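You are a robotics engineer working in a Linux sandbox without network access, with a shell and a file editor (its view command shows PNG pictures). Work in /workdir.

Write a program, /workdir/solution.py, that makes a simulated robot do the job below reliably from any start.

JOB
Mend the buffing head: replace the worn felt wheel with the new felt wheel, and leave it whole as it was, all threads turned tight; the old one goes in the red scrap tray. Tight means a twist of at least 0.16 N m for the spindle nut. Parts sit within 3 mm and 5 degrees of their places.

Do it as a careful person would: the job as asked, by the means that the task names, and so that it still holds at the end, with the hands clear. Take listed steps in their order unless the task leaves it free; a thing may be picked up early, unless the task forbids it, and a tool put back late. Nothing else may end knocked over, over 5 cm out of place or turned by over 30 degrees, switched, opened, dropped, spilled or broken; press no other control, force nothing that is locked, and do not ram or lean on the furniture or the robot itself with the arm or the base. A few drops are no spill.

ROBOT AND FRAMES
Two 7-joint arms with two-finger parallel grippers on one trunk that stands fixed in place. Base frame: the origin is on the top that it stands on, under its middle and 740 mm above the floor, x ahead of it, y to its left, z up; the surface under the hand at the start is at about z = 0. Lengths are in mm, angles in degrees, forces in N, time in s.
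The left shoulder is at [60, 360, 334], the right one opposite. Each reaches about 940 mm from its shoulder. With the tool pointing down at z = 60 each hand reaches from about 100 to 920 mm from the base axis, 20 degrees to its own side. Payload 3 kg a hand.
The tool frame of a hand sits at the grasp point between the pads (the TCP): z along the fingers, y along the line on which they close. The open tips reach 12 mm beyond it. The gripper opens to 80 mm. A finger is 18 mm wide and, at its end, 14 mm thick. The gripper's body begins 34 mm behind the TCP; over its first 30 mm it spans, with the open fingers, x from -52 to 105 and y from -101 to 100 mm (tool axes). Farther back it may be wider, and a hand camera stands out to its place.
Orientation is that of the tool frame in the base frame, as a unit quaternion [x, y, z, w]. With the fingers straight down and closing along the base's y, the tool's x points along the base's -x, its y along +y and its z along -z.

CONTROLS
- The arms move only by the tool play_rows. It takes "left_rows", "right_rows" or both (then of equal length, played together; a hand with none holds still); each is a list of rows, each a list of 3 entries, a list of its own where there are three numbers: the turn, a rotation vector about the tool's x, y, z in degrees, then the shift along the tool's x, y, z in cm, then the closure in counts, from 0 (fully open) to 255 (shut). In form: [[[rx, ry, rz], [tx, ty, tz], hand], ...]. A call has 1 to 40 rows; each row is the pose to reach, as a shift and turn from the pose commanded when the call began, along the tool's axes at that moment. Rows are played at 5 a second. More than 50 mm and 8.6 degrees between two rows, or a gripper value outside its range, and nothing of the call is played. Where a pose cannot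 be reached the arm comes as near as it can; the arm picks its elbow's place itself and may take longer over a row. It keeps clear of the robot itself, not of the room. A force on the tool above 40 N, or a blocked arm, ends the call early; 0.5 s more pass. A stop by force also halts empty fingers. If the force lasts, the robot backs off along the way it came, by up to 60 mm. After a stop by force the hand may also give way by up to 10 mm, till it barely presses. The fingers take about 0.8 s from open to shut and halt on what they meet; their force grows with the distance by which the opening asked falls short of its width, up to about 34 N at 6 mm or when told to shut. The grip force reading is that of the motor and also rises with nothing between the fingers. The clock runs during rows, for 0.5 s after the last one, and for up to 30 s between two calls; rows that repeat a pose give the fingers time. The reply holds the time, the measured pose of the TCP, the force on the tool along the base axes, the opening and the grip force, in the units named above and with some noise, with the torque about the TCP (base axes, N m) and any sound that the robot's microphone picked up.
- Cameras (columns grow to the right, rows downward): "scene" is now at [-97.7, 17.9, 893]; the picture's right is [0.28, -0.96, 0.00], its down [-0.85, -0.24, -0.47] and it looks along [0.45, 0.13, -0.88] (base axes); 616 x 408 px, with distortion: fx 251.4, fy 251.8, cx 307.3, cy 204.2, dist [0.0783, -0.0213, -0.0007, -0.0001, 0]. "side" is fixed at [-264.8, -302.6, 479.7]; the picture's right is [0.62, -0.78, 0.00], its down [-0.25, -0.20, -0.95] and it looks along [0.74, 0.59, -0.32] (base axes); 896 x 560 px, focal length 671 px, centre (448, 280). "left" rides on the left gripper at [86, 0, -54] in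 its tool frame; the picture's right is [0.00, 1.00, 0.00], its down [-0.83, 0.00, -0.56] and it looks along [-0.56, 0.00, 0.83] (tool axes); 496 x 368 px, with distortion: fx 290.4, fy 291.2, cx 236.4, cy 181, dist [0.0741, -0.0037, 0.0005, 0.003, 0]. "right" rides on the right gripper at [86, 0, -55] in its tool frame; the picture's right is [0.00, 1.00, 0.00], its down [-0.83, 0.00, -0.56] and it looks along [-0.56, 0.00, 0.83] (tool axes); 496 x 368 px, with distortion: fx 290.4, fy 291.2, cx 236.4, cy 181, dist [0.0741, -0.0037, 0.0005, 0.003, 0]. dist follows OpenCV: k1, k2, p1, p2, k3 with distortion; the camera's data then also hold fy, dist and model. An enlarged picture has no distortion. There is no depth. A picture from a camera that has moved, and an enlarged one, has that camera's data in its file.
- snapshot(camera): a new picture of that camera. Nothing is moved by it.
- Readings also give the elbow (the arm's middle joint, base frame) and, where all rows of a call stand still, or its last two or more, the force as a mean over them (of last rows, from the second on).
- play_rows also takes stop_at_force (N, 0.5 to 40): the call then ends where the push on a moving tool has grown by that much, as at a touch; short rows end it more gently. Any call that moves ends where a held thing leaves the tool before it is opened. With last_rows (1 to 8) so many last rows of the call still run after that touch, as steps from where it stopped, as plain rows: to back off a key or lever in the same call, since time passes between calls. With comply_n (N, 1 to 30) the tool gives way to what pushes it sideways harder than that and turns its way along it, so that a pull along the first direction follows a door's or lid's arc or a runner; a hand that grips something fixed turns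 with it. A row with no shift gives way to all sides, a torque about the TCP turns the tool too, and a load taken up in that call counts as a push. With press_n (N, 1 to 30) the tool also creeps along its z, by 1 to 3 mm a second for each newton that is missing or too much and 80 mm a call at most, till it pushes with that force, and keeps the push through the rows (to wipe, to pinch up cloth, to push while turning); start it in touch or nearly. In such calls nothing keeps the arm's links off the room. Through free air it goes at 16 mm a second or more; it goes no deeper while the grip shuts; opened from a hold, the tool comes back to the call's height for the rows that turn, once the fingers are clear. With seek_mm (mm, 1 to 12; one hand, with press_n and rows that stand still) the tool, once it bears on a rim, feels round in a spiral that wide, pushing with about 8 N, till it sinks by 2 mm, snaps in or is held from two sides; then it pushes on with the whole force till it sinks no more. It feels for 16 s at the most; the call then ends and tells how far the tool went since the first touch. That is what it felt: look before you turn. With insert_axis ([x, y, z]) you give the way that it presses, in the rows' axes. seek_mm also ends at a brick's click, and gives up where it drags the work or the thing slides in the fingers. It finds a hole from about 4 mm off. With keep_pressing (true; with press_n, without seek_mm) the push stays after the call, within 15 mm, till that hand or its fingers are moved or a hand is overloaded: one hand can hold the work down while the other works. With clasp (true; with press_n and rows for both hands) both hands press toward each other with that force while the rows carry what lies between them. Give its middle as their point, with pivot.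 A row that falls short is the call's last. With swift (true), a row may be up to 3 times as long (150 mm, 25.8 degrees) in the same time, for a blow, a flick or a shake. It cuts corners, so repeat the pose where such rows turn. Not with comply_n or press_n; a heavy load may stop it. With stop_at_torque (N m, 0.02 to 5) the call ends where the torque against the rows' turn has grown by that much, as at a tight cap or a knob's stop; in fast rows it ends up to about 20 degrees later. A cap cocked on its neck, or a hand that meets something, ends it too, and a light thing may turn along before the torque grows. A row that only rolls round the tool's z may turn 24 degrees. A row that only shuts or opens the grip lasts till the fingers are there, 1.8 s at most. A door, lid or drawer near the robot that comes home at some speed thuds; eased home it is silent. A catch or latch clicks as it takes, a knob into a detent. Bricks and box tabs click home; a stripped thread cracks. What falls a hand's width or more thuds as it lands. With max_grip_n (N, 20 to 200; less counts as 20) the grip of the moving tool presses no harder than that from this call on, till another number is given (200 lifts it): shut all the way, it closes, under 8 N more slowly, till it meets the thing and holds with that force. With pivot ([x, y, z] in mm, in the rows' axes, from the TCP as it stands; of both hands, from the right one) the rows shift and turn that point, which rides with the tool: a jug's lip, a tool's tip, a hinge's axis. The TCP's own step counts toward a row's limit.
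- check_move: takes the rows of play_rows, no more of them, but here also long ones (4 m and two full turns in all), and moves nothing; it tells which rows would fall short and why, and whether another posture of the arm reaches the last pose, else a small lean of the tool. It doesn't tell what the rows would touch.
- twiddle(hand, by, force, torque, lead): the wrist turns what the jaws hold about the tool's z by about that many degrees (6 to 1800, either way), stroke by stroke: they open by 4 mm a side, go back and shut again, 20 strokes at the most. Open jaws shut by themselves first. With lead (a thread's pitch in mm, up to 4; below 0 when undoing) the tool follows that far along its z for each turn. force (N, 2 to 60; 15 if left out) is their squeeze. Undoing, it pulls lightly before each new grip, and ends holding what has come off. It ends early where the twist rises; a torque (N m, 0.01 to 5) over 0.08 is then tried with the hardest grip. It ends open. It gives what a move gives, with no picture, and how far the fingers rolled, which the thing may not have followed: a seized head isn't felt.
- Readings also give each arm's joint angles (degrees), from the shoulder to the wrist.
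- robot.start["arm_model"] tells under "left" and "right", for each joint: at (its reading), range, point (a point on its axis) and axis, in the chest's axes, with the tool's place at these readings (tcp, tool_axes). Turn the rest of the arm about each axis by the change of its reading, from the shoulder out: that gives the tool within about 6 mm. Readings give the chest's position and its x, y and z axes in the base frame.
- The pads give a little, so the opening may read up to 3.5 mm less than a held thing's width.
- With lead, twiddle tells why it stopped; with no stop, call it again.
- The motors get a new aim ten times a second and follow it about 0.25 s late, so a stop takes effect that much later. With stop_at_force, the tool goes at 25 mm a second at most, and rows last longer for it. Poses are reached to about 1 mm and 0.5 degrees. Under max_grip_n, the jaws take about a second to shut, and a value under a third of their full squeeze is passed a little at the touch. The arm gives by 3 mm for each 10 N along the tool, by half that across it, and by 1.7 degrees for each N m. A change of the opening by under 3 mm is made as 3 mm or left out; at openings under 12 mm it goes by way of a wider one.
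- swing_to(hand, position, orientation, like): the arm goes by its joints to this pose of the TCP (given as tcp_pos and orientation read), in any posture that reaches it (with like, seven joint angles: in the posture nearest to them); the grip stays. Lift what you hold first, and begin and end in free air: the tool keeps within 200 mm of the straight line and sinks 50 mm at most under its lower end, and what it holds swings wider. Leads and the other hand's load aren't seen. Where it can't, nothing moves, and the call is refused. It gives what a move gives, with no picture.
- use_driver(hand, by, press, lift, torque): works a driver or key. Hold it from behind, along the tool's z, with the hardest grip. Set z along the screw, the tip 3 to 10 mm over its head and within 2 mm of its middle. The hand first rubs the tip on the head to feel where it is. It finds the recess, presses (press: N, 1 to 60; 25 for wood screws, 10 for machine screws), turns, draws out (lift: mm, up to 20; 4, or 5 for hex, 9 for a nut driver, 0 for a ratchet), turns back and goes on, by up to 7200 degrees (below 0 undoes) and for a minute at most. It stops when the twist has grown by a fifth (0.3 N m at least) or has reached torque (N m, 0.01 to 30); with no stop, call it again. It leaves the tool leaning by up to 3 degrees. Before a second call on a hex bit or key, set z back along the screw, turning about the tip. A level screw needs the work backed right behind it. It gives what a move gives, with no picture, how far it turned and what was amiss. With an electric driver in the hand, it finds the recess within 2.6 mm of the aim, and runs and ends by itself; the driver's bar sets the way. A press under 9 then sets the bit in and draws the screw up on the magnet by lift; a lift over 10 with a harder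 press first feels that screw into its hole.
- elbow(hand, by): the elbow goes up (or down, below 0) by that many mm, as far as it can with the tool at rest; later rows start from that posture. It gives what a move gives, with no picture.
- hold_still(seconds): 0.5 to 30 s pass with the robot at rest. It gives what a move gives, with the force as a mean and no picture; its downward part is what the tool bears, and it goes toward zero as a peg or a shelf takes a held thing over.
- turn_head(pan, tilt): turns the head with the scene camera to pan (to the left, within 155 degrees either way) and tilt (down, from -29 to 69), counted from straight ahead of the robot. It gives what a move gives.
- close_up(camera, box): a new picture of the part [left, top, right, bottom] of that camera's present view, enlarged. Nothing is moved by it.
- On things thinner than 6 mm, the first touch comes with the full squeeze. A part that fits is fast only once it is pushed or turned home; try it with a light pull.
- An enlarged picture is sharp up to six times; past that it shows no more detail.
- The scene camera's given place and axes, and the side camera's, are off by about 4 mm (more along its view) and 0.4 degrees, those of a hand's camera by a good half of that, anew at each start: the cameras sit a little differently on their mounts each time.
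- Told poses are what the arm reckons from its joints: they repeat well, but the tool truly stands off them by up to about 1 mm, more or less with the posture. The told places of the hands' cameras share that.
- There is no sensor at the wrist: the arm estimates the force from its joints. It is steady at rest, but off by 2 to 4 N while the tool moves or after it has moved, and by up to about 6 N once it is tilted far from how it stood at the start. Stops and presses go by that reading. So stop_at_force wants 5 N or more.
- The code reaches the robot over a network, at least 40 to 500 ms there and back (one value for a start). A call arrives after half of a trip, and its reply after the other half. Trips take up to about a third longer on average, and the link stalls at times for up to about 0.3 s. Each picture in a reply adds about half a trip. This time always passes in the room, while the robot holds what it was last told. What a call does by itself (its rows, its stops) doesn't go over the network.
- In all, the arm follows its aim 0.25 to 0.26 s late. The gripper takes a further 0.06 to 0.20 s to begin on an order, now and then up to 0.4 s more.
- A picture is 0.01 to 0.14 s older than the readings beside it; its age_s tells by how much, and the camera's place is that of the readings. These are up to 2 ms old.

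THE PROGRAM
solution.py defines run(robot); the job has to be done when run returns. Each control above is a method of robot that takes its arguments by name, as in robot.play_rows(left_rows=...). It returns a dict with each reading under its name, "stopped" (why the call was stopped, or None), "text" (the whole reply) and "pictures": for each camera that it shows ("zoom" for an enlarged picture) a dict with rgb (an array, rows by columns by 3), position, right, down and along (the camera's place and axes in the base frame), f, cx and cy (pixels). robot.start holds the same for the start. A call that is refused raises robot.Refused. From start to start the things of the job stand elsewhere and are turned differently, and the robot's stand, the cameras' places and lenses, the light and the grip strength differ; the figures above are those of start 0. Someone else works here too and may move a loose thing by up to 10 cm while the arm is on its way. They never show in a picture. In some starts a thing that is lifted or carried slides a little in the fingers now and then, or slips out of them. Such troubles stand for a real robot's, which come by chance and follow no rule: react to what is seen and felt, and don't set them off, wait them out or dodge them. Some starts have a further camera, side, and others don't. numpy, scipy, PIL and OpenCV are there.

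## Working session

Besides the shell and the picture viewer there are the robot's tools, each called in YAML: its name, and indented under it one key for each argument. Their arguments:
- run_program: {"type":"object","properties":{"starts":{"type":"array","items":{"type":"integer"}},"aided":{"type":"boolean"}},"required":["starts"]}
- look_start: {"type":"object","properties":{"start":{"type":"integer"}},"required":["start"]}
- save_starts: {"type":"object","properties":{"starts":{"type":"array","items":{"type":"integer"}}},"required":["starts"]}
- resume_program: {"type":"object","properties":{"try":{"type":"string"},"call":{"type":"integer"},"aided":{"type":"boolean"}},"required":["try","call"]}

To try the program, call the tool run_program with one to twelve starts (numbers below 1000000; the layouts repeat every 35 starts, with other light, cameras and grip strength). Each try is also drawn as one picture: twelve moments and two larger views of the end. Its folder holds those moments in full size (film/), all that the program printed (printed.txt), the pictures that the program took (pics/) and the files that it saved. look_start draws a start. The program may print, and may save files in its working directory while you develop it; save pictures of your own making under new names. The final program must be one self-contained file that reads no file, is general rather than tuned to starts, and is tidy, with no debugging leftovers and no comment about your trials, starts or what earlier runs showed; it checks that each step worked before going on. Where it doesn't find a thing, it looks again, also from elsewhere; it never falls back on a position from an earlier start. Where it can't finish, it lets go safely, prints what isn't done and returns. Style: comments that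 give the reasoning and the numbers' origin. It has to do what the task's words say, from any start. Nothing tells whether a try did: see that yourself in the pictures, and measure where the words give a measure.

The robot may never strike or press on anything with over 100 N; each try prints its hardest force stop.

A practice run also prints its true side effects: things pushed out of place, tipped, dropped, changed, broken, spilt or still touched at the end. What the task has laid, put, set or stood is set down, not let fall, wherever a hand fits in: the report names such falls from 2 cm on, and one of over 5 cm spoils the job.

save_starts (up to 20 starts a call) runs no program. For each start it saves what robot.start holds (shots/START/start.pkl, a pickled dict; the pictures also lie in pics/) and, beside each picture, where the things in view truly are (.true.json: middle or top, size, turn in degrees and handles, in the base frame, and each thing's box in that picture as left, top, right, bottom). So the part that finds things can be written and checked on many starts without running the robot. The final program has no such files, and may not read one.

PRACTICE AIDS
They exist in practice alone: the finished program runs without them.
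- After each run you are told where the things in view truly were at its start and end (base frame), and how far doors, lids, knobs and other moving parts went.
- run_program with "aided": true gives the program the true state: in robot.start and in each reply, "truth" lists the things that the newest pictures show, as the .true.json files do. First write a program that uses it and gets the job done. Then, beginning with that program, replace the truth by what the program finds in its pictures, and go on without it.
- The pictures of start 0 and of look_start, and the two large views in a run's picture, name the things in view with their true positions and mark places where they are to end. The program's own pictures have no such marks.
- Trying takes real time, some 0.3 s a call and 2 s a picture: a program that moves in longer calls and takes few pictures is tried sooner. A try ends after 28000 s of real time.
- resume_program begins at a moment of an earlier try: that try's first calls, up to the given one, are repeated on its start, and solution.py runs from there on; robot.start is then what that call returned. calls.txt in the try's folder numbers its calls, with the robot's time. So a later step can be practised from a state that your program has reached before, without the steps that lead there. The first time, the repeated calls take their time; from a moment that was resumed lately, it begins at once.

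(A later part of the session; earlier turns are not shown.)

```bash
cd /workdir && wc -l src/*.py && cat mk.sh && cat src/e_job.py
```

```text
  132 src/a_head.py
  335 src/b_see.py
  153 src/c_bench.py
  196 src/d_arm.py
  664 src/e_job.py
 1480 total
#!/bin/bash
# mk.sh [dev.py ...] : build solution.py
cd /workdir; cat src/*.py "$@" > solution.py; python -m pyflakes solution.py 2>/dev/null; python -c "import solution"


# --------------------------------------------------------------------- the job

TRAVEL = 215.0    # TCP height at which a held part passes 20 over the spindle's tip
OVER_ALL = 300.0  # and at which the fingers pass over the leaflet
MOST_LEAN = 45.0  # with the fingertips on the bench, the plug box is then 4 over it
BACK_LEAN = -20.0  # leaning the other way, the camera is 15 over it
TRAY_LEAN = 28.0  # at 38 the plug box behind the palm would land on the tray's rim
HEAD_SCORE = 0.09  # clutter scores up to 0.05, the head from 0.14
STRAY_MATCH = 0.68  # corners of clutter match a fallen part by up to two thirds
DRAG = 40.0       # one pull: enough to get a part off the head's foot, or a finger in behind it
ATTEMPTS = 6      # for each step
# Where a hand goes to look down on the bench, the two main places first.
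LOOKOUTS = (("left", (400, 330)), ("right", (330, -40)), ("left", (330, 120)),
            ("left", (400, 520)), ("right", (400, -200)), ("right", (280, 160)))
X_AND_Y = np.eye(3)[:2]
WRIST = np.vstack([circle(58, 0, 8), circle(42, -42, 8), [[0, 0, -60]]])  # a joint's housing


def grip_point(base, yaw, lean):
    """The TCP for a grip on a part whose underside has its middle at 'base'.

    The fingers' lowest corner stays 2 above what the part lies on. A leaning hand
    stands 2 back, which puts the middle of its pads on the part's diameter.
    """
    tilt = np.radians(abs(lean))
    return base + (12 * np.cos(tilt) + 9 * np.sin(tilt) + 2) * UP + 2 * lean / LEAN * heading(yaw)


def hand_points(tcps, yaws, leans, opening):
    """Points on the hand's outside, for many poses."""
    outline = np.vstack([HAND_BODY, *finger_outlines(min(opening, 80))])
    return tcps[:, None] + outline @ attitude(yaws, leans).transpose(0, 2, 1)


class Job:
    def __init__(self, robot):
        self.robot = robot
        self.arms = {side: Arm(robot, side) for side in ("left", "right")}
        self.arm = self.arms["left"]  # the one at work; the other stands aside
        self.bench = Bench()
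        self.fallen = set()  # parts that may not lie flat
        # An arm's told pose is off by up to 1 with its posture. So each keeps one yaw
        # at the spindle, and its own measure of where the spindle stands.
        self.spindle_yaw, self.axis = {}, {}

    # ---- getting about

    def use(self, side):
        for other in self.arms.values():
            if other.side != side:
                self.stand_aside(other)
        self.arm = self.arms[side]

    def sides_for(self, point):
        """Both hands, first the one whose shoulder is nearer to a point."""
        return ("left", "right") if point[1] > 0 else ("right", "left")

    def stand_aside(self, arm):
        if np.linalg.norm(arm.tcp - arm.rest) > 20:
            self.travel(arm.rest, 0, 0, arm)

    def route(self, tcp, yaw, lean, arm):
        """Poses that rise as far as the things on the way ask, cross, and come down to a pose.

        A leaning wrist swings wide as it turns, so the crossing may keep back from a wall.
        """
        room, angles = self.bench.room(), np.linspace([arm.yaw, arm.lean], [yaw, lean], 25)
        for level in (TRAVEL, 255, OVER_ALL):
            start, end = (at_height(each, max(each[2], level)) for each in (arm.tcp, tcp))
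            path = hand_points(np.linspace(start, end, len(angles)), *angles.T, 80)
            back = self.bench.back_from_walls(path)
            if room(path + back).min() > 15:
                break
        out = [start] * bool(start[2] > arm.tcp[2] + 3) + [start + back] * bool(back.any())
        down = [end + back] + [end] * bool(back.any()) + [tcp] * bool(end[2] > tcp[2])
        return [(each, *angles[0]) for each in out] + [(each, yaw, lean) for each in down]

    def travel(self, tcp, yaw, lean, arm=None):
        arm = arm or self.arm
        for pose in self.route(tcp, yaw, lean, arm):
            if arm.tcp[2] > TRAVEL - 15:
                arm.raise_elbow()
            before = arm.tcp, arm.yaw, arm.lean
            if not arm.move(*pose):
                arm.shunned.append((tcp, yaw, lean))
                arm.move(*before)  # the way that it came is known to be free
                raise Retry("the hand didn't get where it was sent")

    def rise(self):
        self.arm.move(at_height(self.arm.tcp, max(self.arm.tcp[2], TRAVEL)), step=25)

    def rate(self, side, lean, opening, bases, without):
        """For a grip at each of these places: yaws, and their merits (-inf where it won't do).

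        Room round the hand and travel left in the joints count alike, up to 25 of each.
        """
        arm, room = self.arms[side], self.bench.room(without, bases[:, 2].min())
        rolls = np.arange(arm.joints.limits[6, 0] + 29, arm.joints.limits[6, 1] - 20, 15)
        yaws = arm.joints.yaw_at(bases[:, None], rolls)
        tcps, turns = grip_point(bases[:, None], yaws, lean).reshape(-1, 3), yaws.ravel()
        gap = room(hand_points(tcps, turns, lean, opening))
        merit = np.full(len(tcps), -np.inf)
        roomy = (gap > 7) & ~arm.shuns(tcps, turns, lean)
        if roomy.any():
            tcps, turns = tcps[roomy], turns[roomy]
            margin, wrists = arm.joints.solve(tcps, turns, lean)
            for z in (140, TRAVEL):  # at 140 the wrist passes the shoulder, and the arm folds most
                tcps[:, 2] = z
                margin = np.minimum(margin, arm.joints.solve(tcps, turns, lean)[0])
            # The real arm makes up for 15 that are missing by swinging its elbow.
            # That shifts the wrist by six times as much.
            gap = np.minimum(gap[roomy],
                             room(wrists[:, :, None] + WRIST).min(1) + 6 * np.minimum(margin, 0))
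            merit[roomy] = np.where((margin > -15) & (gap > 7),
                                    np.minimum(gap, 25) + np.minimum(margin, 25), -np.inf)
        # Two arms need about 240 between a hand and the other one's shoulder or hand.
        other = next(each for each in self.arms.values() if each is not arm)
        apart = np.min([np.linalg.norm(bases[:, :2] - point[:2], axis=1)
                        for point in (other.joints.shoulder, other.rest)], 0)
        crowding = np.maximum(260 - apart, 0)[:, None]
        return yaws, merit.reshape(yaws.shape) - crowding - 0.03 * np.abs(rolls)

    def choose(self, side, lean, opening, bases, without, worth=0.0):
        """The best of these places and its yaw for a grip, as the robot confirms; else None.

        'worth' adds to the merits: one value for each place, or for each place and yaw.
        """
        yaws, merit = self.rate(side, lean, opening, bases, without)
        merit += np.reshape(worth, (len(bases) if np.ndim(worth) else 1, -1))
        for _ in range(12):
            best = np.unravel_index(merit.argmax(), merit.shape)
            if merit[best] == -np.inf:
                break
            self.use(side)
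            base, yaw = bases[best[0]], yaws[best]
            tcp = grip_point(base, yaw, lean)
            route = self.route(at_height(tcp, TRAVEL), yaw, lean, self.arm)
            if self.arm.reaches(route + [(tcp, yaw, lean), route[-1]]):
                return base, yaw
            merit[np.linalg.norm(bases - base, axis=1) < 50] -= 5  # its neighbours may fail alike
            merit[best] = -np.inf
        return None

    # ---- looking

    def look(self):
        view = self.arm.snapshot()
        self.bench.update(view)
        return view

    def look_from(self, side, xy):
        self.use(side)
        tcp = at_height(xy, 330)
        self.travel(tcp + self.bench.back_from_walls(hand_points(tcp[None], [0], 35, 80)), 0, 35)
        return self.look()

    def look_over(self, point):
        """Look straight down on a point, or from as near as a hand gets with ease."""
        xy = np.clip(point[:2] + [39, 0], [280, -250], [500, 560])  # the TCP is 39 past the camera
        return self.look_from("left" if xy[1] > 120 else "right", xy)

    def lookouts(self):
        """The places to look from, the nearest first."""
        return sorted(LOOKOUTS, key=lambda each: np.linalg.norm(self.arm.tcp[:2] - each[1]))

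    def survey(self, part):
        """Find the head, the tray and a loose part, and map the free bench."""
        bench, scene = self.bench, View(self.robot.start["pictures"]["scene"])
        xy, score = find_head(scene)
        bench.head = xy if score > HEAD_SCORE else None
        bench.loose[part] = None
        bench.update(scene)
        best = HEAD_SCORE
        for count, lookout in enumerate(LOOKOUTS, 1):
            xy, score = find_head(self.look_from(*lookout))
            if score > best:
                bench.head, best = xy, score
            places = {"head": bench.head, "tray": bench.tray, part.name: bench.loose[part]}
            missing = [name for name, place in places.items() if place is None]
            if count >= 2 and not missing:
                return bench.fit_foot()
        raise Stuck("not found: " + ", ".join(missing))

    def inspect(self, part, point):
        """How a part lies near this point, from an enlarged picture; None if it isn't there."""
        view = self.look_over(point)
        corners = view.pixels(point + block((-65, 65), (-65, 65), (0,)))
        box = np.array([corners.min(0), corners.max(0)], int).clip(0, view.rgb.shape[1::-1])
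        if np.ptp(box, axis=0).min() > 40:
            view = self.arm.close_up(box.ravel().tolist())
        stray = self.bench.stray(view, part, distance_map(point) < 45)
        return stray if stray.match > STRAY_MATCH else None

    def search(self, part):
        """How a part lies, wherever it is. Each likely spot is checked from straight above."""
        bench, unchecked = self.bench, np.ones(GRID.shape[:2], bool)
        for lookout in [None] + self.lookouts():
            view = self.look_from(*lookout) if lookout else self.look()
            guess = bench.stray(view, part, unchecked)
            likely = bench.loose.setdefault(part), guess.middle if guess.match > 0.4 else None
            for point in likely:
                if point is not None and unchecked[cell_of(point)]:
                    stray = self.inspect(part, point)
                    if stray:
                        bench.loose[part] = bench.base_under(stray.middle)
                        return stray
                    unchecked &= distance_map(point) > 25
            if guess.match > 0.85:  # it was plain enough from here
                bench.loose[part] = bench.base_under(guess.middle)
                return guess
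        raise Retry("it is nowhere to be seen")

    def find(self, part):
        """Where a loose part lies flat. One that may have fallen is put to rights first."""
        if part in self.fallen or self.bench.loose.get(part) is None:
            stray = self.search(part)
            for _ in range(ATTEMPTS):
                settled = not stray.on_rim and (stray.free or self.bench.in_tray(stray.middle))
                if settled or not (self.regrip(part, stray) or self.drag(part, stray)):
                    break
                stray = self.search(part)
            self.fallen.discard(part)
        return self.bench.loose[part]

    def find_tray(self):
        for lookout in self.lookouts():
            if self.bench.tray is None:
                self.look_from(*lookout)
        if self.bench.tray is None:
            raise Stuck("the tray is nowhere to be seen")

    def shows(self, view, part, top):
        """Whether its top face shows there. The spindle may hide a third of it."""
        return face_share(view, part, (top - part.height * UP)[None])[0] > 0.4

    def pose_in_jaws(self, part):
        """The middle of the held part's top face, and its pitch about the closing line."""
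        arm = self.arm
        top = arm.tcp - grip_point(-part.height * UP, arm.yaw, arm.lean)
        closing = arm.axes[:, 1]
        top, pitch, _ = fit_rings(arm.close_up(arm.jaws_box), part, top,
                                  [heading(arm.yaw), UP, closing], [7, 8, 0], closing, 18)
        return top, pitch

    # ---- on the bench

    def pick(self, part, base, yaw, lean):
        """Take a part from the bench. It is looked at again from above and from close by."""
        arm = self.arm
        arm.set_jaws(part.opening)
        self.travel(at_height(base, TRAVEL), yaw, lean)
        self.look()
        seen = self.bench.loose[part]
        if seen is None or np.linalg.norm(seen - base) > 10:
            return  # it has been moved, so the grip is planned anew
        arm.move(grip_point(seen, yaw, lean) + 40 * UP, yaw, lean, step=30)
        view = arm.snapshot()
        top, _, _ = fit_rings(view, part, seen + part.height * UP, X_AND_Y, [7, 7])
        if not self.shows(view, part, top):
            self.rise()
            self.look()
            return
        self.grab(part, top - part.height * UP, yaw, lean)

    def grab(self, part, base, yaw, lean):
        """The last of the way down, slowly; then grip and lift."""
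        arm, tcp = self.arm, grip_point(base, yaw, lean)
        if not (arm.move(tcp + 20 * UP, yaw, lean, step=10, guard=10)
                and arm.move(tcp, yaw, lean, step=5, guard=10)):
            arm.shunned.append((tcp, yaw, lean))
            raise Retry("the fingers met something on the way down")
        arm.grip(part)
        self.bench.loose.pop(part, None)
        self.bench.free |= distance_map(base) < part.radius + 10
        self.rise()

    def regrip(self, part, stray):
        """Grip a fallen part as it lies and park it; False if no grip fits.

        One that stands on its rim is set down turned by 45. It then drops onto its
        face: even the collar, the stoutest, does so from 34 on.
        """
        base = self.bench.base_under(stray.middle)
        leans = [(lean, lean) for lean in (0, 20, LEAN, BACK_LEAN)]  # to grip and to park
        if stray.on_rim:
            base[2] += max(part.radius - 14, 0)  # for pads at its middle
            leans = [(0, MOST_LEAN), (MOST_LEAN, 0), (BACK_LEAN, BACK_LEAN + MOST_LEAN)]
        for (lean, then), side in itertools.product(leans, self.sides_for(base)):
            yaws, _ = self.rate(side, lean, part.opening, base[None], part)
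            # The jaws have to close square to the axis of one on its rim, within 11.
            askew = stray.on_rim & (np.abs(heading(yaws) @ stray.axis) < 0.98)
            plan = self.choose(side, lean, part.opening, base[None], part,
                               np.where(askew, -np.inf, 0))
            if plan:
                self.arm.set_jaws(part.opening)
                self.travel(at_height(base, TRAVEL), plan[1], lean)
< truncated lines 309-356 >
...3, guard=12)
            self.bench.loose[part] = self.bench.base_under(stray.middle + arm.tcp - tcp)
        self.rise()
        arm.set_jaws(80)
        return True

    def fetch(self, part, side, lean):
        """Get a loose part into this hand. If it lies awkwardly, another grip moves it first."""
        for _ in range(ATTEMPTS):
            base = self.find(part)
            for grip in dict.fromkeys([(side, lean), *itertools.product(self.arms, (0, 20, LEAN))]):
                plan = self.choose(*grip, part.opening, base[None], part)
                if plan:
                    self.pick(part, *plan, grip[1])
                    break
            else:
                stray = self.search(part)
                self.fallen.add(part)
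                if not self.regrip(part, stray):
                    self.drag(part, stray)
            if self.arm.load:
                if grip == (side, lean):
                    return
                self.park(part, grip[1], side, lean)
        raise Stuck("no hand gets at it")

    def set_down(self, part, base, lean):
        """Lower the held part till it touches, and only then let go."""
        arm, yaw = self.arm, self.arm.yaw
        tcp = grip_point(base, yaw, lean)
        arm.move(tcp + 45 * UP, yaw, lean, step=30)
        arm.move(tcp - 2 * UP, step=3, guard=6)  # as low as the fingertips can go
        if arm.tcp[2] > tcp[2] + 17:  # more than a slide or a tilt in the jaws can explain
            raise Retry("something is in the way under it")
        arm.release(part)
        self.bench.loose[part] = base
        self.rise()
        self.look()

    def park(self, part, lean, next_side, next_lean):
        """Set the held part on free bench, where the next grip can take it up again."""
        arm = self.arm
        for _ in range(ATTEMPTS):
            spots = np.insert(GRID[::12, ::12].reshape(-1, 2), 2, 0, axis=1)
            space = self.bench.room()(spots[:, None]) - part.radius
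            # Away from the other parts, which need room for a leaning hand, yet a short carry.
            apart = np.min([np.linalg.norm(spots - base, axis=1) for _, base in self.bench.placed()]
                           + [np.full(len(spots), 130)], 0)
            worth = 0.5 * apart + 0.5 * np.minimum(space, 45) - 0.08 * np.linalg.norm(
                spots[:, :2] - self.bench.head, axis=1)
            order = [i for i in np.argsort(-worth)
                     if space[i] > 18 and not self.bench.in_tray(spots[i])][:150]
            spots, worth = spots[order], worth[order]
            if order and (next_side != arm.side or abs(next_lean - lean) > 5):
                worth += 2 * self.rate(next_side, next_lean, part.opening, spots, None)[1].max(1)
            plan = order and self.choose(arm.side, lean, part.opening, spots, None, worth)
            if not plan:
                break
            spot, yaw = plan
            self.travel(at_height(spot, TRAVEL), yaw, lean)
            self.look()
            room = self.bench.room()
            hand = hand_points(grip_point(spot, yaw, lean)[None], [yaw], lean, 2 * part.radius + 14)
            if room(spot[None]) > part.radius + 8 and room(hand)[0] > 4:
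                return self.set_down(part, spot, lean)
        raise Stuck("there is no free place to put it")

    def tray_spots(self):
        """Places for a wheel on the tray's floor, and their worth: the middle is best."""
        spots = self.bench.tray_points(np.linspace(-20, 20, 5), (-10, 0, 10), TRAY_FLOOR)
        return spots, -0.15 * np.linalg.norm(spots - spots.mean(0), axis=1)

    def scrap(self):
        """Set the held wheel into the tray. False if this hand can't reach in, or it is gone."""
        arm = self.arm
        lean = min(arm.lean, TRAY_LEAN)
        for _ in range(ATTEMPTS):
            if self.bench.tray is None:
                return False
            spots, worth = self.tray_spots()
            plan = self.choose(arm.side, lean, WORN.opening, spots + 3 * UP, None, worth)
            if not plan:
                return False
            spot, yaw = at_height(plan[0], TRAY_FLOOR), plan[1]
            # Stop 90 short, so that the wheel doesn't hide the tray from the camera.
            before = self.bench.tray[0]
            self.travel(at_height(spot + 90 * heading(yaw) * (lean > 10), TRAVEL), yaw, lean)
            self.look()
            if self.bench.tray is not None and np.linalg.norm(self.bench.tray[0] - before) < 5:
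                self.travel(at_height(spot, TRAVEL), yaw, lean)
                self.set_down(WORN, spot, lean)
                return True
        raise Stuck("the tray doesn't stay put")

    # ---- at the spindle

    def over_spindle(self, part):
        side = part.side
        self.use(side)
        if side not in self.axis:
            lowest = WORN if part.lean else MOP
            base = at_height(self.bench.head, lowest.seat)
            plan = self.choose(side, part.lean, lowest.opening, base[None], STACK)
            if not plan:
                raise Stuck(f"the {side} hand has no room at the spindle")
            self.spindle_yaw[side] = plan[1]
        yaw = self.spindle_yaw[side]
        tcp = grip_point(at_height(self.axis.get(side, self.bench.head), 0), yaw, part.lean)
        self.travel(at_height(tcp, TRAVEL), yaw, part.lean)

    def seen_on_spindle(self, part):
        """The middle of the part's underside if it is uppermost on the spindle, else None."""
        self.over_spindle(part)
        self.arm.set_jaws(part.opening)
        view = self.arm.snapshot()
        if part.side not in self.axis:
            home = at_height(self.bench.head, part.seat + part.height)
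            top, _, _ = fit_rings(view, part, home, X_AND_Y, [5, 5] if self.axis else [10, 10])
            if not self.shows(view, part, top):
                raise Retry("it isn't to be seen on the spindle")
            self.axis[part.side] = self.bench.head = top[:2]
        else:
            midway = at_height(self.axis[part.side], (part.seat + TIP) / 2 + part.height)
            top, _, _ = fit_rings(view, part, midway, [UP], [(TIP - part.seat) / 2 + 2])
        return top - part.height * UP if self.shows(view, part, top) else None

    def reach_round(self, part, base):
        """Bring the open jaws down round a part on the spindle."""
        arm, yaw = self.arm, self.spindle_yaw[part.side]
        if base[2] < part.seat + part.slack:  # heights seen from above are rough; its seat is exact
            base = at_height(base, max(part.seat, base[2] if part is NUT else 0))
        tcp = grip_point(base, yaw, part.lean)
        for above in (20, 0):
            if not arm.move(tcp + above * UP, yaw, part.lean, step=5, guard=10):
                raise Retry("the fingers met something on the way down")

    def slide(self, z, slack):
        """Run the held part along the spindle to this TCP height; True if it got within 'slack'.

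        Where it binds, the chamfers push it toward the axis: ease off and follow that push.
        """
        arm = self.arm
        goal = at_height(arm.tcp, z)
        sense, unloaded = np.sign(z - arm.tcp[2]), arm.force
        for guard in (8, 9, 11, 13, 16):
            if arm.move(goal + sense * UP, step=3, guard=guard) or sense * (z - arm.tcp[2]) < slack:
                return True
            push = at_height(arm.force - unloaded, 0)
            goal = at_height(arm.tcp + push / max(np.linalg.norm(push), 3), z)
            arm.move(at_height(goal, arm.tcp[2] - 2 * sense), step=5)
        return False

    def unscrew(self, base):
        """Undo the nut till it is in the jaws. One call makes 2.5 of the 6 turns."""
        arm = self.arm
        for _ in range(ATTEMPTS):
            self.reach_round(NUT, base)
            arm.twiddle(by=-1800, lead=-PITCH)
            if arm.holds(NUT):
                arm.load = NUT
                return
            base = self.seen_on_spindle(NUT)
            if base is None:
                raise Retry("it is no longer on the spindle")
        raise Stuck("it doesn't come off")

    def tighten(self):
        """Run the nut down till the twist stops it on its seat; 0.16 N m is asked for.

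        The twist builds up to 0.27 over the last 30 degrees, and then the nut stands firm.
        The reading wavers by up to 0.15, so it takes 0.45 to be sure that it got there.
        Three calls are enough. If the pads slip in a fourth, it is home, and less will do.
        """
        for torque in (0.45, 0.45, 0.45, 0.45, 0.38, 0.31):
            reply = self.arm.twiddle(by=1800, lead=PITCH, torque=torque)
            self.arm.load = None
            base = self.seen_on_spindle(NUT)
            if base is None:
                raise Retry("it is no longer on the spindle")
            # A nut that jams on the way twists too, so it has to be seen within a turn of home.
            if "twist" in (reply["stopped"] or "") and base[2] < NUT.seat + PITCH:
                return
            self.reach_round(NUT, base)
        raise Stuck("it doesn't run down to its seat")

    # ---- the steps. Each starts with empty hands and looks for itself where its part is.

    def take_off(self, part):
        if self.bench.loose.get(part) is None:
            base = self.seen_on_spindle(part)
            if base is not None:
                self.bench.loose.pop(part, None)
                if part is NUT:
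                    self.unscrew(base)
                else:
                    self.reach_round(part, base)
                    self.arm.grip(part)
                if not self.slide(TRAVEL - 10, 3):
                    self.arm.release(part)
                    raise Retry("it sticks on the spindle")
                if part is not WORN:
                    self.park(part, part.lean, part.side, part.lean)
                elif not self.scrap():
                    self.park(part, self.arm.lean, "right", 0)
        self.find(part)

    def put_in_tray(self, part):
        """A tray close to the left shoulder may be in reach of the right hand only."""
        self.find_tray()
        if not self.bench.in_tray(self.find(part)):
            self.find_tray()
            spots, worth = self.tray_spots()
            grips = [("left", TRAY_LEAN), ("right", 0), ("right", TRAY_LEAN)]
            grip = next((grip for grip in grips
                         if self.choose(*grip, part.opening, spots + 3 * UP, part, worth)), None)
            if grip is None:
                raise Stuck("no hand reaches into the tray")
            self.fetch(part, *grip)
            if not (self.scrap() and self.bench.in_tray(self.find(part))):
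                raise Retry("it isn't seen in the tray")

    def check_tray(self, part):
        """Things may have been moved meanwhile, so only a fresh look counts."""
        self.bench.loose[part] = None
        self.put_in_tray(part)

    def put_on(self, part):
        base = None if self.bench.loose.get(part) is not None else self.seen_on_spindle(part)
        if base is None:
            self.fetch(part, part.side, part.lean)
            self.thread(part)
        else:
            self.bench.loose.pop(part, None)
            self.reach_round(part, base)
            self.arm.grip(part)
            if part is not NUT:
                self.slide(self.arm.tcp[2] - base[2] + part.seat - 1, part.slack)
        if part is NUT:
            return self.tighten()
        self.arm.release(part)
        base = self.seen_on_spindle(part)
        if base is None or base[2] > part.seat + part.slack:
            raise Retry("it isn't seen on its seat")

    def thread(self, part):
        """Bring the held part over the spindle, as it truly sits in the jaws, and down."""
        arm, axis = self.arm, self.axis[part.side]
        # The nut only sinks as far as the thread's first turn, 7 under the tip.
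        seat = TIP - 7 if part is NUT else part.seat
        for _ in range(2):
            self.over_spindle(part)
            yaw = self.spindle_yaw[part.side]
            top, pitch = self.pose_in_jaws(part)
            if abs(pitch) > 5:
                raise Retry("it has tipped in the jaws")
            lean = arm.lean - pitch * (abs(pitch) > 1.5)  # less than that is the fit's own error
            level = attitude(yaw, lean) @ arm.axes.T
            held = level @ (top - arm.tcp) - part.height * UP  # from the TCP to its underside
            for above in (9, 3):  # the joints' 0.7 of play stays put once they run one way
                arm.move(at_height(axis, TIP + above) - held, yaw, lean, step=5)
            if self.slide(seat - held[2] - 1, part.slack):
                return
            arm.move(at_height(arm.tcp, TRAVEL), step=5, guard=20)
        raise Retry("it doesn't go down the spindle")

    def step(self, action, part):
        for _ in range(ATTEMPTS):
            try:
                return action(part)
            except Retry as trouble:
                print(f"{part.name}: {trouble}; trying again")
                self.free_hand(part)
        raise Stuck("too many attempts failed")

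    def free_hand(self, part):
        """After a mishap: set down what is still held, and get the hand up and clear."""
        arm = self.arm
        self.fallen.add(part)
        for _ in range(ATTEMPTS):
            if arm.load and arm.holds(arm.load):
                with contextlib.suppress(Retry):
                    self.rise()
                    return self.park(part, arm.lean, part.side, part.lean)
        if arm.load and arm.holds(arm.load):
            raise Stuck("it can't be set down")
        arm.set_jaws(part.opening)
        self.rise()
        self.bench.loose.setdefault(part)
        self.look()

    def withdraw(self):
        """Leave both hands empty and clear. A part that is still held is lowered till it rests."""
        arm = self.arm
        try:
            if arm.load:
                part = arm.load
                arm.move(grip_point(at_height(arm.tcp, -5), arm.yaw, arm.lean), step=3, guard=6)
                arm.release(part)
            self.stand_aside(arm)
        except (Retry, self.robot.Refused) as trouble:
            print(f"The {arm.side} hand isn't clear: {trouble}")


def run(robot):
    job = Job(robot)
    steps = [("find", job.survey, NEW),
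             *[("take off", job.take_off, part) for part in (NUT, FLANGE, MOP, COLLAR, WORN)],
             ("scrap", job.put_in_tray, WORN),
             *[("fit", job.put_on, part) for part in (NEW, COLLAR, MOP, FLANGE, NUT)],
             ("check on", job.check_tray, WORN)]
    try:
        while steps:
            job.step(*steps[0][1:])
            steps.pop(0)
        print("The new wheel is on, the nut is tight and the worn wheel lies in the tray.")
    except (Stuck, robot.Refused) as trouble:
        print(f"Stopped at the {steps[0][2].name}: {trouble}.")
        print("Not done: " + "; ".join(f"{verb} the {part.name}" for verb, _, part in steps) + ".")
    job.withdraw()
```

```bash
cd /workdir && sed -n 296,362p src/e_job.py; cat src/c_bench.py
```

```text
            if plan:
                self.arm.set_jaws(part.opening)
                self.travel(at_height(base, TRAVEL), plan[1], lean)
                self.arm.move(grip_point(*plan, lean) + 70 * UP, step=30)
                self.grab(part, *plan, lean)
                self.park(part, then, part.side, part.lean)
                return True
        return False

    def plan_drag(self, part, stray, top):
        """The way to pull, and the place, yaw and lean for the fingertips; else None."""
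        base = self.bench.base_under(stray.middle)
        # One on its rim goes along its axis only, or it would roll off.
        ways = np.array([stray.axis, -stray.axis]) if stray.on_rim else circle(1, count=12)
        path = base + DRAG * np.multiply.outer([0, 0.5, 1, 2], ways)
        # Failing a free way, it may nudge the tray or another part: they are light and low.
        space, nudging = (self.bench.room(part, floor)(path[:, :, None])
                          for floor in (base[2], TRAY_RIM))
        free, passable = (each[1:3].min(0) > np.minimum(each[0], part.radius) - 3
                          for each in (space, nudging))
        # Toward open bench, away from the head, and toward the robot, away from the leaflet.
        from_head = np.linalg.norm(path[..., :2] - self.bench.head, axis=-1)
        worth = (np.minimum(space, 50) + 0.3 * (from_head - path[..., 0]))[2:].sum(0)
        ways = [ways[i] for i in np.lexsort([-worth, ~free]) if free[i] or passable[i]][:6]
        offsets = np.vstack([0 * UP, circle(0.6 * (not stray.on_rim), count=8)])
        starts = base + top * UP + part.radius * offsets
        leans = 20, 40, BACK_LEAN, 55, 0  # on top of a part, the hand can lean past MOST_LEAN
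        for way, lean, side in itertools.product(ways, leans, self.sides_for(base)):
            _, at_end = self.rate(side, lean, 0, starts + DRAG * way, part)
            at_end -= 60 * (offsets @ way)[:, None]  # held near its front, it may rear up and jam
            plan = at_end.max() > -np.inf and self.choose(side, lean, 0, starts, part, at_end)
            if plan:
                return way, *plan, lean
        return None

    def drag(self, part, stray):
        """Pull a part toward the open with the shut fingertips on its top; False if there's no way.

        That needs far less room than a grip, and the pads hold better than the mat does.
        """
        plan = self.plan_drag(part, stray, 2 * part.radius if stray.on_rim else part.height)
        if not plan:
            return False
        way, start, yaw, lean = plan
        arm, tcp = self.arm, grip_point(start, yaw, lean)
        arm.set_jaws(0)
        self.travel(at_height(tcp, TRAVEL), yaw, lean)
        arm.move(tcp + 60 * UP, step=30)
        if not arm.move(tcp - 9 * UP, step=4, guard=6):
            arm.move(arm.tcp - 2 * UP)  # the arm's give turns this into 5 to 8 N
            arm.move(arm.tcp + DRAG * way, step=3, guard=12)
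            self.bench.loose[part] = self.bench.base_under(stray.middle + arm.tcp - tcp)
        self.rise()
        arm.set_jaws(80)
        return True

    def fetch(self, part, side, lean):
        """Get a loose part into this hand. If it lies awkwardly, another grip moves it first."""
        for _ in range(ATTEMPTS):
            base = self.find(part)
            for grip in dict.fromkeys([(side, lean), *itertools.product(self.arms, (0, 20, LEAN))]):
                plan = self.choose(*grip, part.opening, base[None], part)
                if plan:
                    self.pick(part, *plan, grip[1])
                    break
            else:
                stray = self.search(part)


# --------------------------------------------------------------- the bench map

class Bench:
    """What is known to stand where, and which of the bench is bare mat."""

    def __init__(self):
        self.free = np.zeros(GRID.shape[:2], bool)  # cells that were bare when last seen
        self.once_free = self.free.copy()           # that were bare at any time
        self.foot = self.free.copy()                # that lie under the head's foot
        self.head = None   # xy of the spindle
        self.tray = None   # xy and turn of the scrap tray
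        self.loose = {}    # parts lying about: the middle of the underside, if known

    def placed(self):
        return [(part, base) for part, base in self.loose.items() if base is not None]

    def tray_corners(self):
        xy, turn = self.tray
        return cv2.boxPoints((tuple(xy), tuple(TRAY_SIZE), turn))

    def tray_outline(self):
        """The corners as a polygon to draw on the grid."""
        return np.column_stack(cell_of(self.tray_corners())[::-1]).astype(np.int32)

    def tray_points(self, along, across, z):
        xy, turn = self.tray
        axes = np.array([heading(turn), heading(turn + 90), UP])
        return at_height(xy, 0) + block(along, across, (z,)) @ axes

    def in_tray(self, point):
        return self.tray is not None and cv2.pointPolygonTest(
            self.tray_corners(), tuple(map(float, point[:2])), True) > 10

    def base_under(self, point):
        """The point on the tray's floor, the head's foot or the mat that lies under this one."""
        if self.in_tray(point):
            return at_height(point, TRAY_FLOOR)
        return at_height(point, FOOT[1] if self.foot[cell_of(point)] else 0)

    def fit_foot(self):
        """The head's square foot is turned whichever way leaves the most bare mat outside it."""
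        sides = [heading([turn, turn + 90])[:, :2] for turn in range(0, 90, 5)]
        squares = (np.abs((GRID - self.head) @ each.T).max(-1) < FOOT[0] / 2 ** 0.5 + 1
                   for each in sides)
        self.foot = min(squares, key=lambda square: (square & self.once_free).sum())

    def walls(self):
        """The x and y to stay short of: the mat ends at a wall ahead and at one on the left.

        A row of the grid counts if 40 of it are mat. Pictures place the edge within about 17.
        """
        last = [np.flatnonzero(self.once_free.sum(along) > 20).max(initial=0) for along in (1, 0)]
        return CORNER + CELL * np.array(last) - 25

    def back_from_walls(self, points):
        """The level shift that takes these points clear of the walls, if they are over by 3."""
        over = points.reshape(-1, 3).max(0)[:2] - self.walls()
        return at_height(-over * (over > 3), 0)

    def beside_head(self):
        """The cells where a part that shows is loose, and not on the spindle."""
        return self.head is None or distance_map(self.head) > HOUSING[0]

    def update(self, view):
        """Take in a new picture. Loose things may have been moved since the last one."""
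        self.update_tray(view)
        for part in self.loose:
            self.update_part(view, part)

        solids = [cylinder(base, part.radius, part.height) for part, base in self.placed()]
        if self.head is not None:
            solids += [cylinder(at_height(self.head, 0), *shape) for shape in (HOUSING, STACK)]
        if self.tray is not None:
            solids.append(np.array([at_height(corner, z) for corner in self.tray_corners()
                                    for z in (0, TRAY_RIM)]))
        # Bench that is hidden by a known thing keeps what earlier pictures told of it.
        in_sight = view.from_above(view.clear * (1 - view.silhouette(solids)), 0) > 0.99
        mat = view.from_above(view.mask(["mat"]) * view.clear, 0) > 0.5
        self.free = mat | (self.free & ~in_sight)
        self.once_free |= mat

    def update_tray(self, view):
        if self.tray is not None:
            inner = self.tray_points(np.linspace(-50, 50, 8), np.linspace(-40, 40, 6), TRAY_RIM / 2)
            if view.share_at(["mat"], inner[None])[0] > 0.1:
                self.tray = None  # it has been moved
        # A patch that is cut off at one end can pass for the tray turned by 90,
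        # so only a close match replaces what is known.
        xy, turn, error = find_tray(view)
        if error < (14 if self.tray is None else 7):
            self.tray = xy, turn

    def update_part(self, view, part):
        old = self.loose[part]
        xy, match = find_part(view, part, self.beside_head())
        # Corners of other things match by up to two thirds; where it lay before, less will do.
        if match > (0.6 if old is not None and np.linalg.norm(xy - old[:2]) < 10 else 0.75):
            self.loose[part] = self.base_under(xy)
        elif old is not None and view.share(GROUND, 0, 0, part.radius)[cell_of(old)] > 0.7:
            self.loose[part] = None

    def stray(self, view, part, allowed):
        """How a fallen part lies. It can only be on mat, on the head's foot or in the tray."""
        view.clear *= 1 - view.silhouette([cylinder(at_height(self.head, 0), *STACK)])
        ground = (self.once_free | (distance_map(self.head) < FOOT[0])).astype(np.uint8)
        for other, base in self.placed():
            ground |= distance_map(base) < other.radius + 10
        if self.tray is not None:
            cv2.fillConvexPoly(ground, self.tray_outline(), 1)
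        return find_stray(view, part, allowed * ground * self.beside_head(), self.head)

    def heights(self, without):
        """Height of what stands on each cell, leaving out one part or the STACK."""
        known = FOOT[1] * self.foot.astype(np.float32)
        explained = self.free | (cv2.dilate(known, np.ones((7, 7))) > 0)
        rounds = [(part, base, part.radius, base[2] + part.height) for part, base in self.placed()]
        if self.head is not None:
            rounds += [(shape, self.head, *shape) for shape in (HOUSING, STACK)]
        for thing, xy, radius, top in rounds:
            distance = distance_map(xy)
            explained |= distance < radius + 8
            if thing is not without:
                known[distance < radius] = np.maximum(known[distance < radius], top)
        if self.tray is not None:
            outline = self.tray_outline()
            rim = cv2.polylines(np.zeros_like(known), [outline], True, TRAY_RIM, 2)
            known = np.maximum(known, rim)
            explained |= cv2.dilate(cv2.fillConvexPoly(rim, outline, 1), np.ones((9, 9))) > 0

        # Anything else is taken to rise like the leaflet, the tallest thing about:
        # at 70 degrees from its outline, up to 270.
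        unknown = cv2.morphologyEx((~explained).astype(np.uint8), cv2.MORPH_OPEN, np.ones((3, 3)))
        depth = CELL * cv2.distanceTransform(unknown, cv2.DIST_L2, 3)
        return np.maximum(known, unknown * np.minimum(20 + 2.75 * depth, 270))

    def room(self, without=None, floor=0):
        """A function that gives the least level distance from sets of points to things.

        A point passes over what ends 4 under its level, or isn't higher than 'floor'.
        None passes a wall.
        """
        heights, walls, levels = self.heights(without), self.walls(), np.arange(0, 300, 10)
        clear = [(heights <= max(level - 4, floor)).astype(np.uint8) for level in levels]
        gaps = np.array([cv2.distanceTransform(each, cv2.DIST_L2, 3) for each in clear])
        gaps = CELL * gaps.clip(0, 500)

        def least(points):
            level = np.clip(points[..., 2] // 10, 0, len(levels) - 1).astype(int)
            to_walls = (walls - points[..., :2]).min(-1)
            return np.minimum(gaps[(level, *cell_of(points))], to_walls).min(-1)
        return least
```

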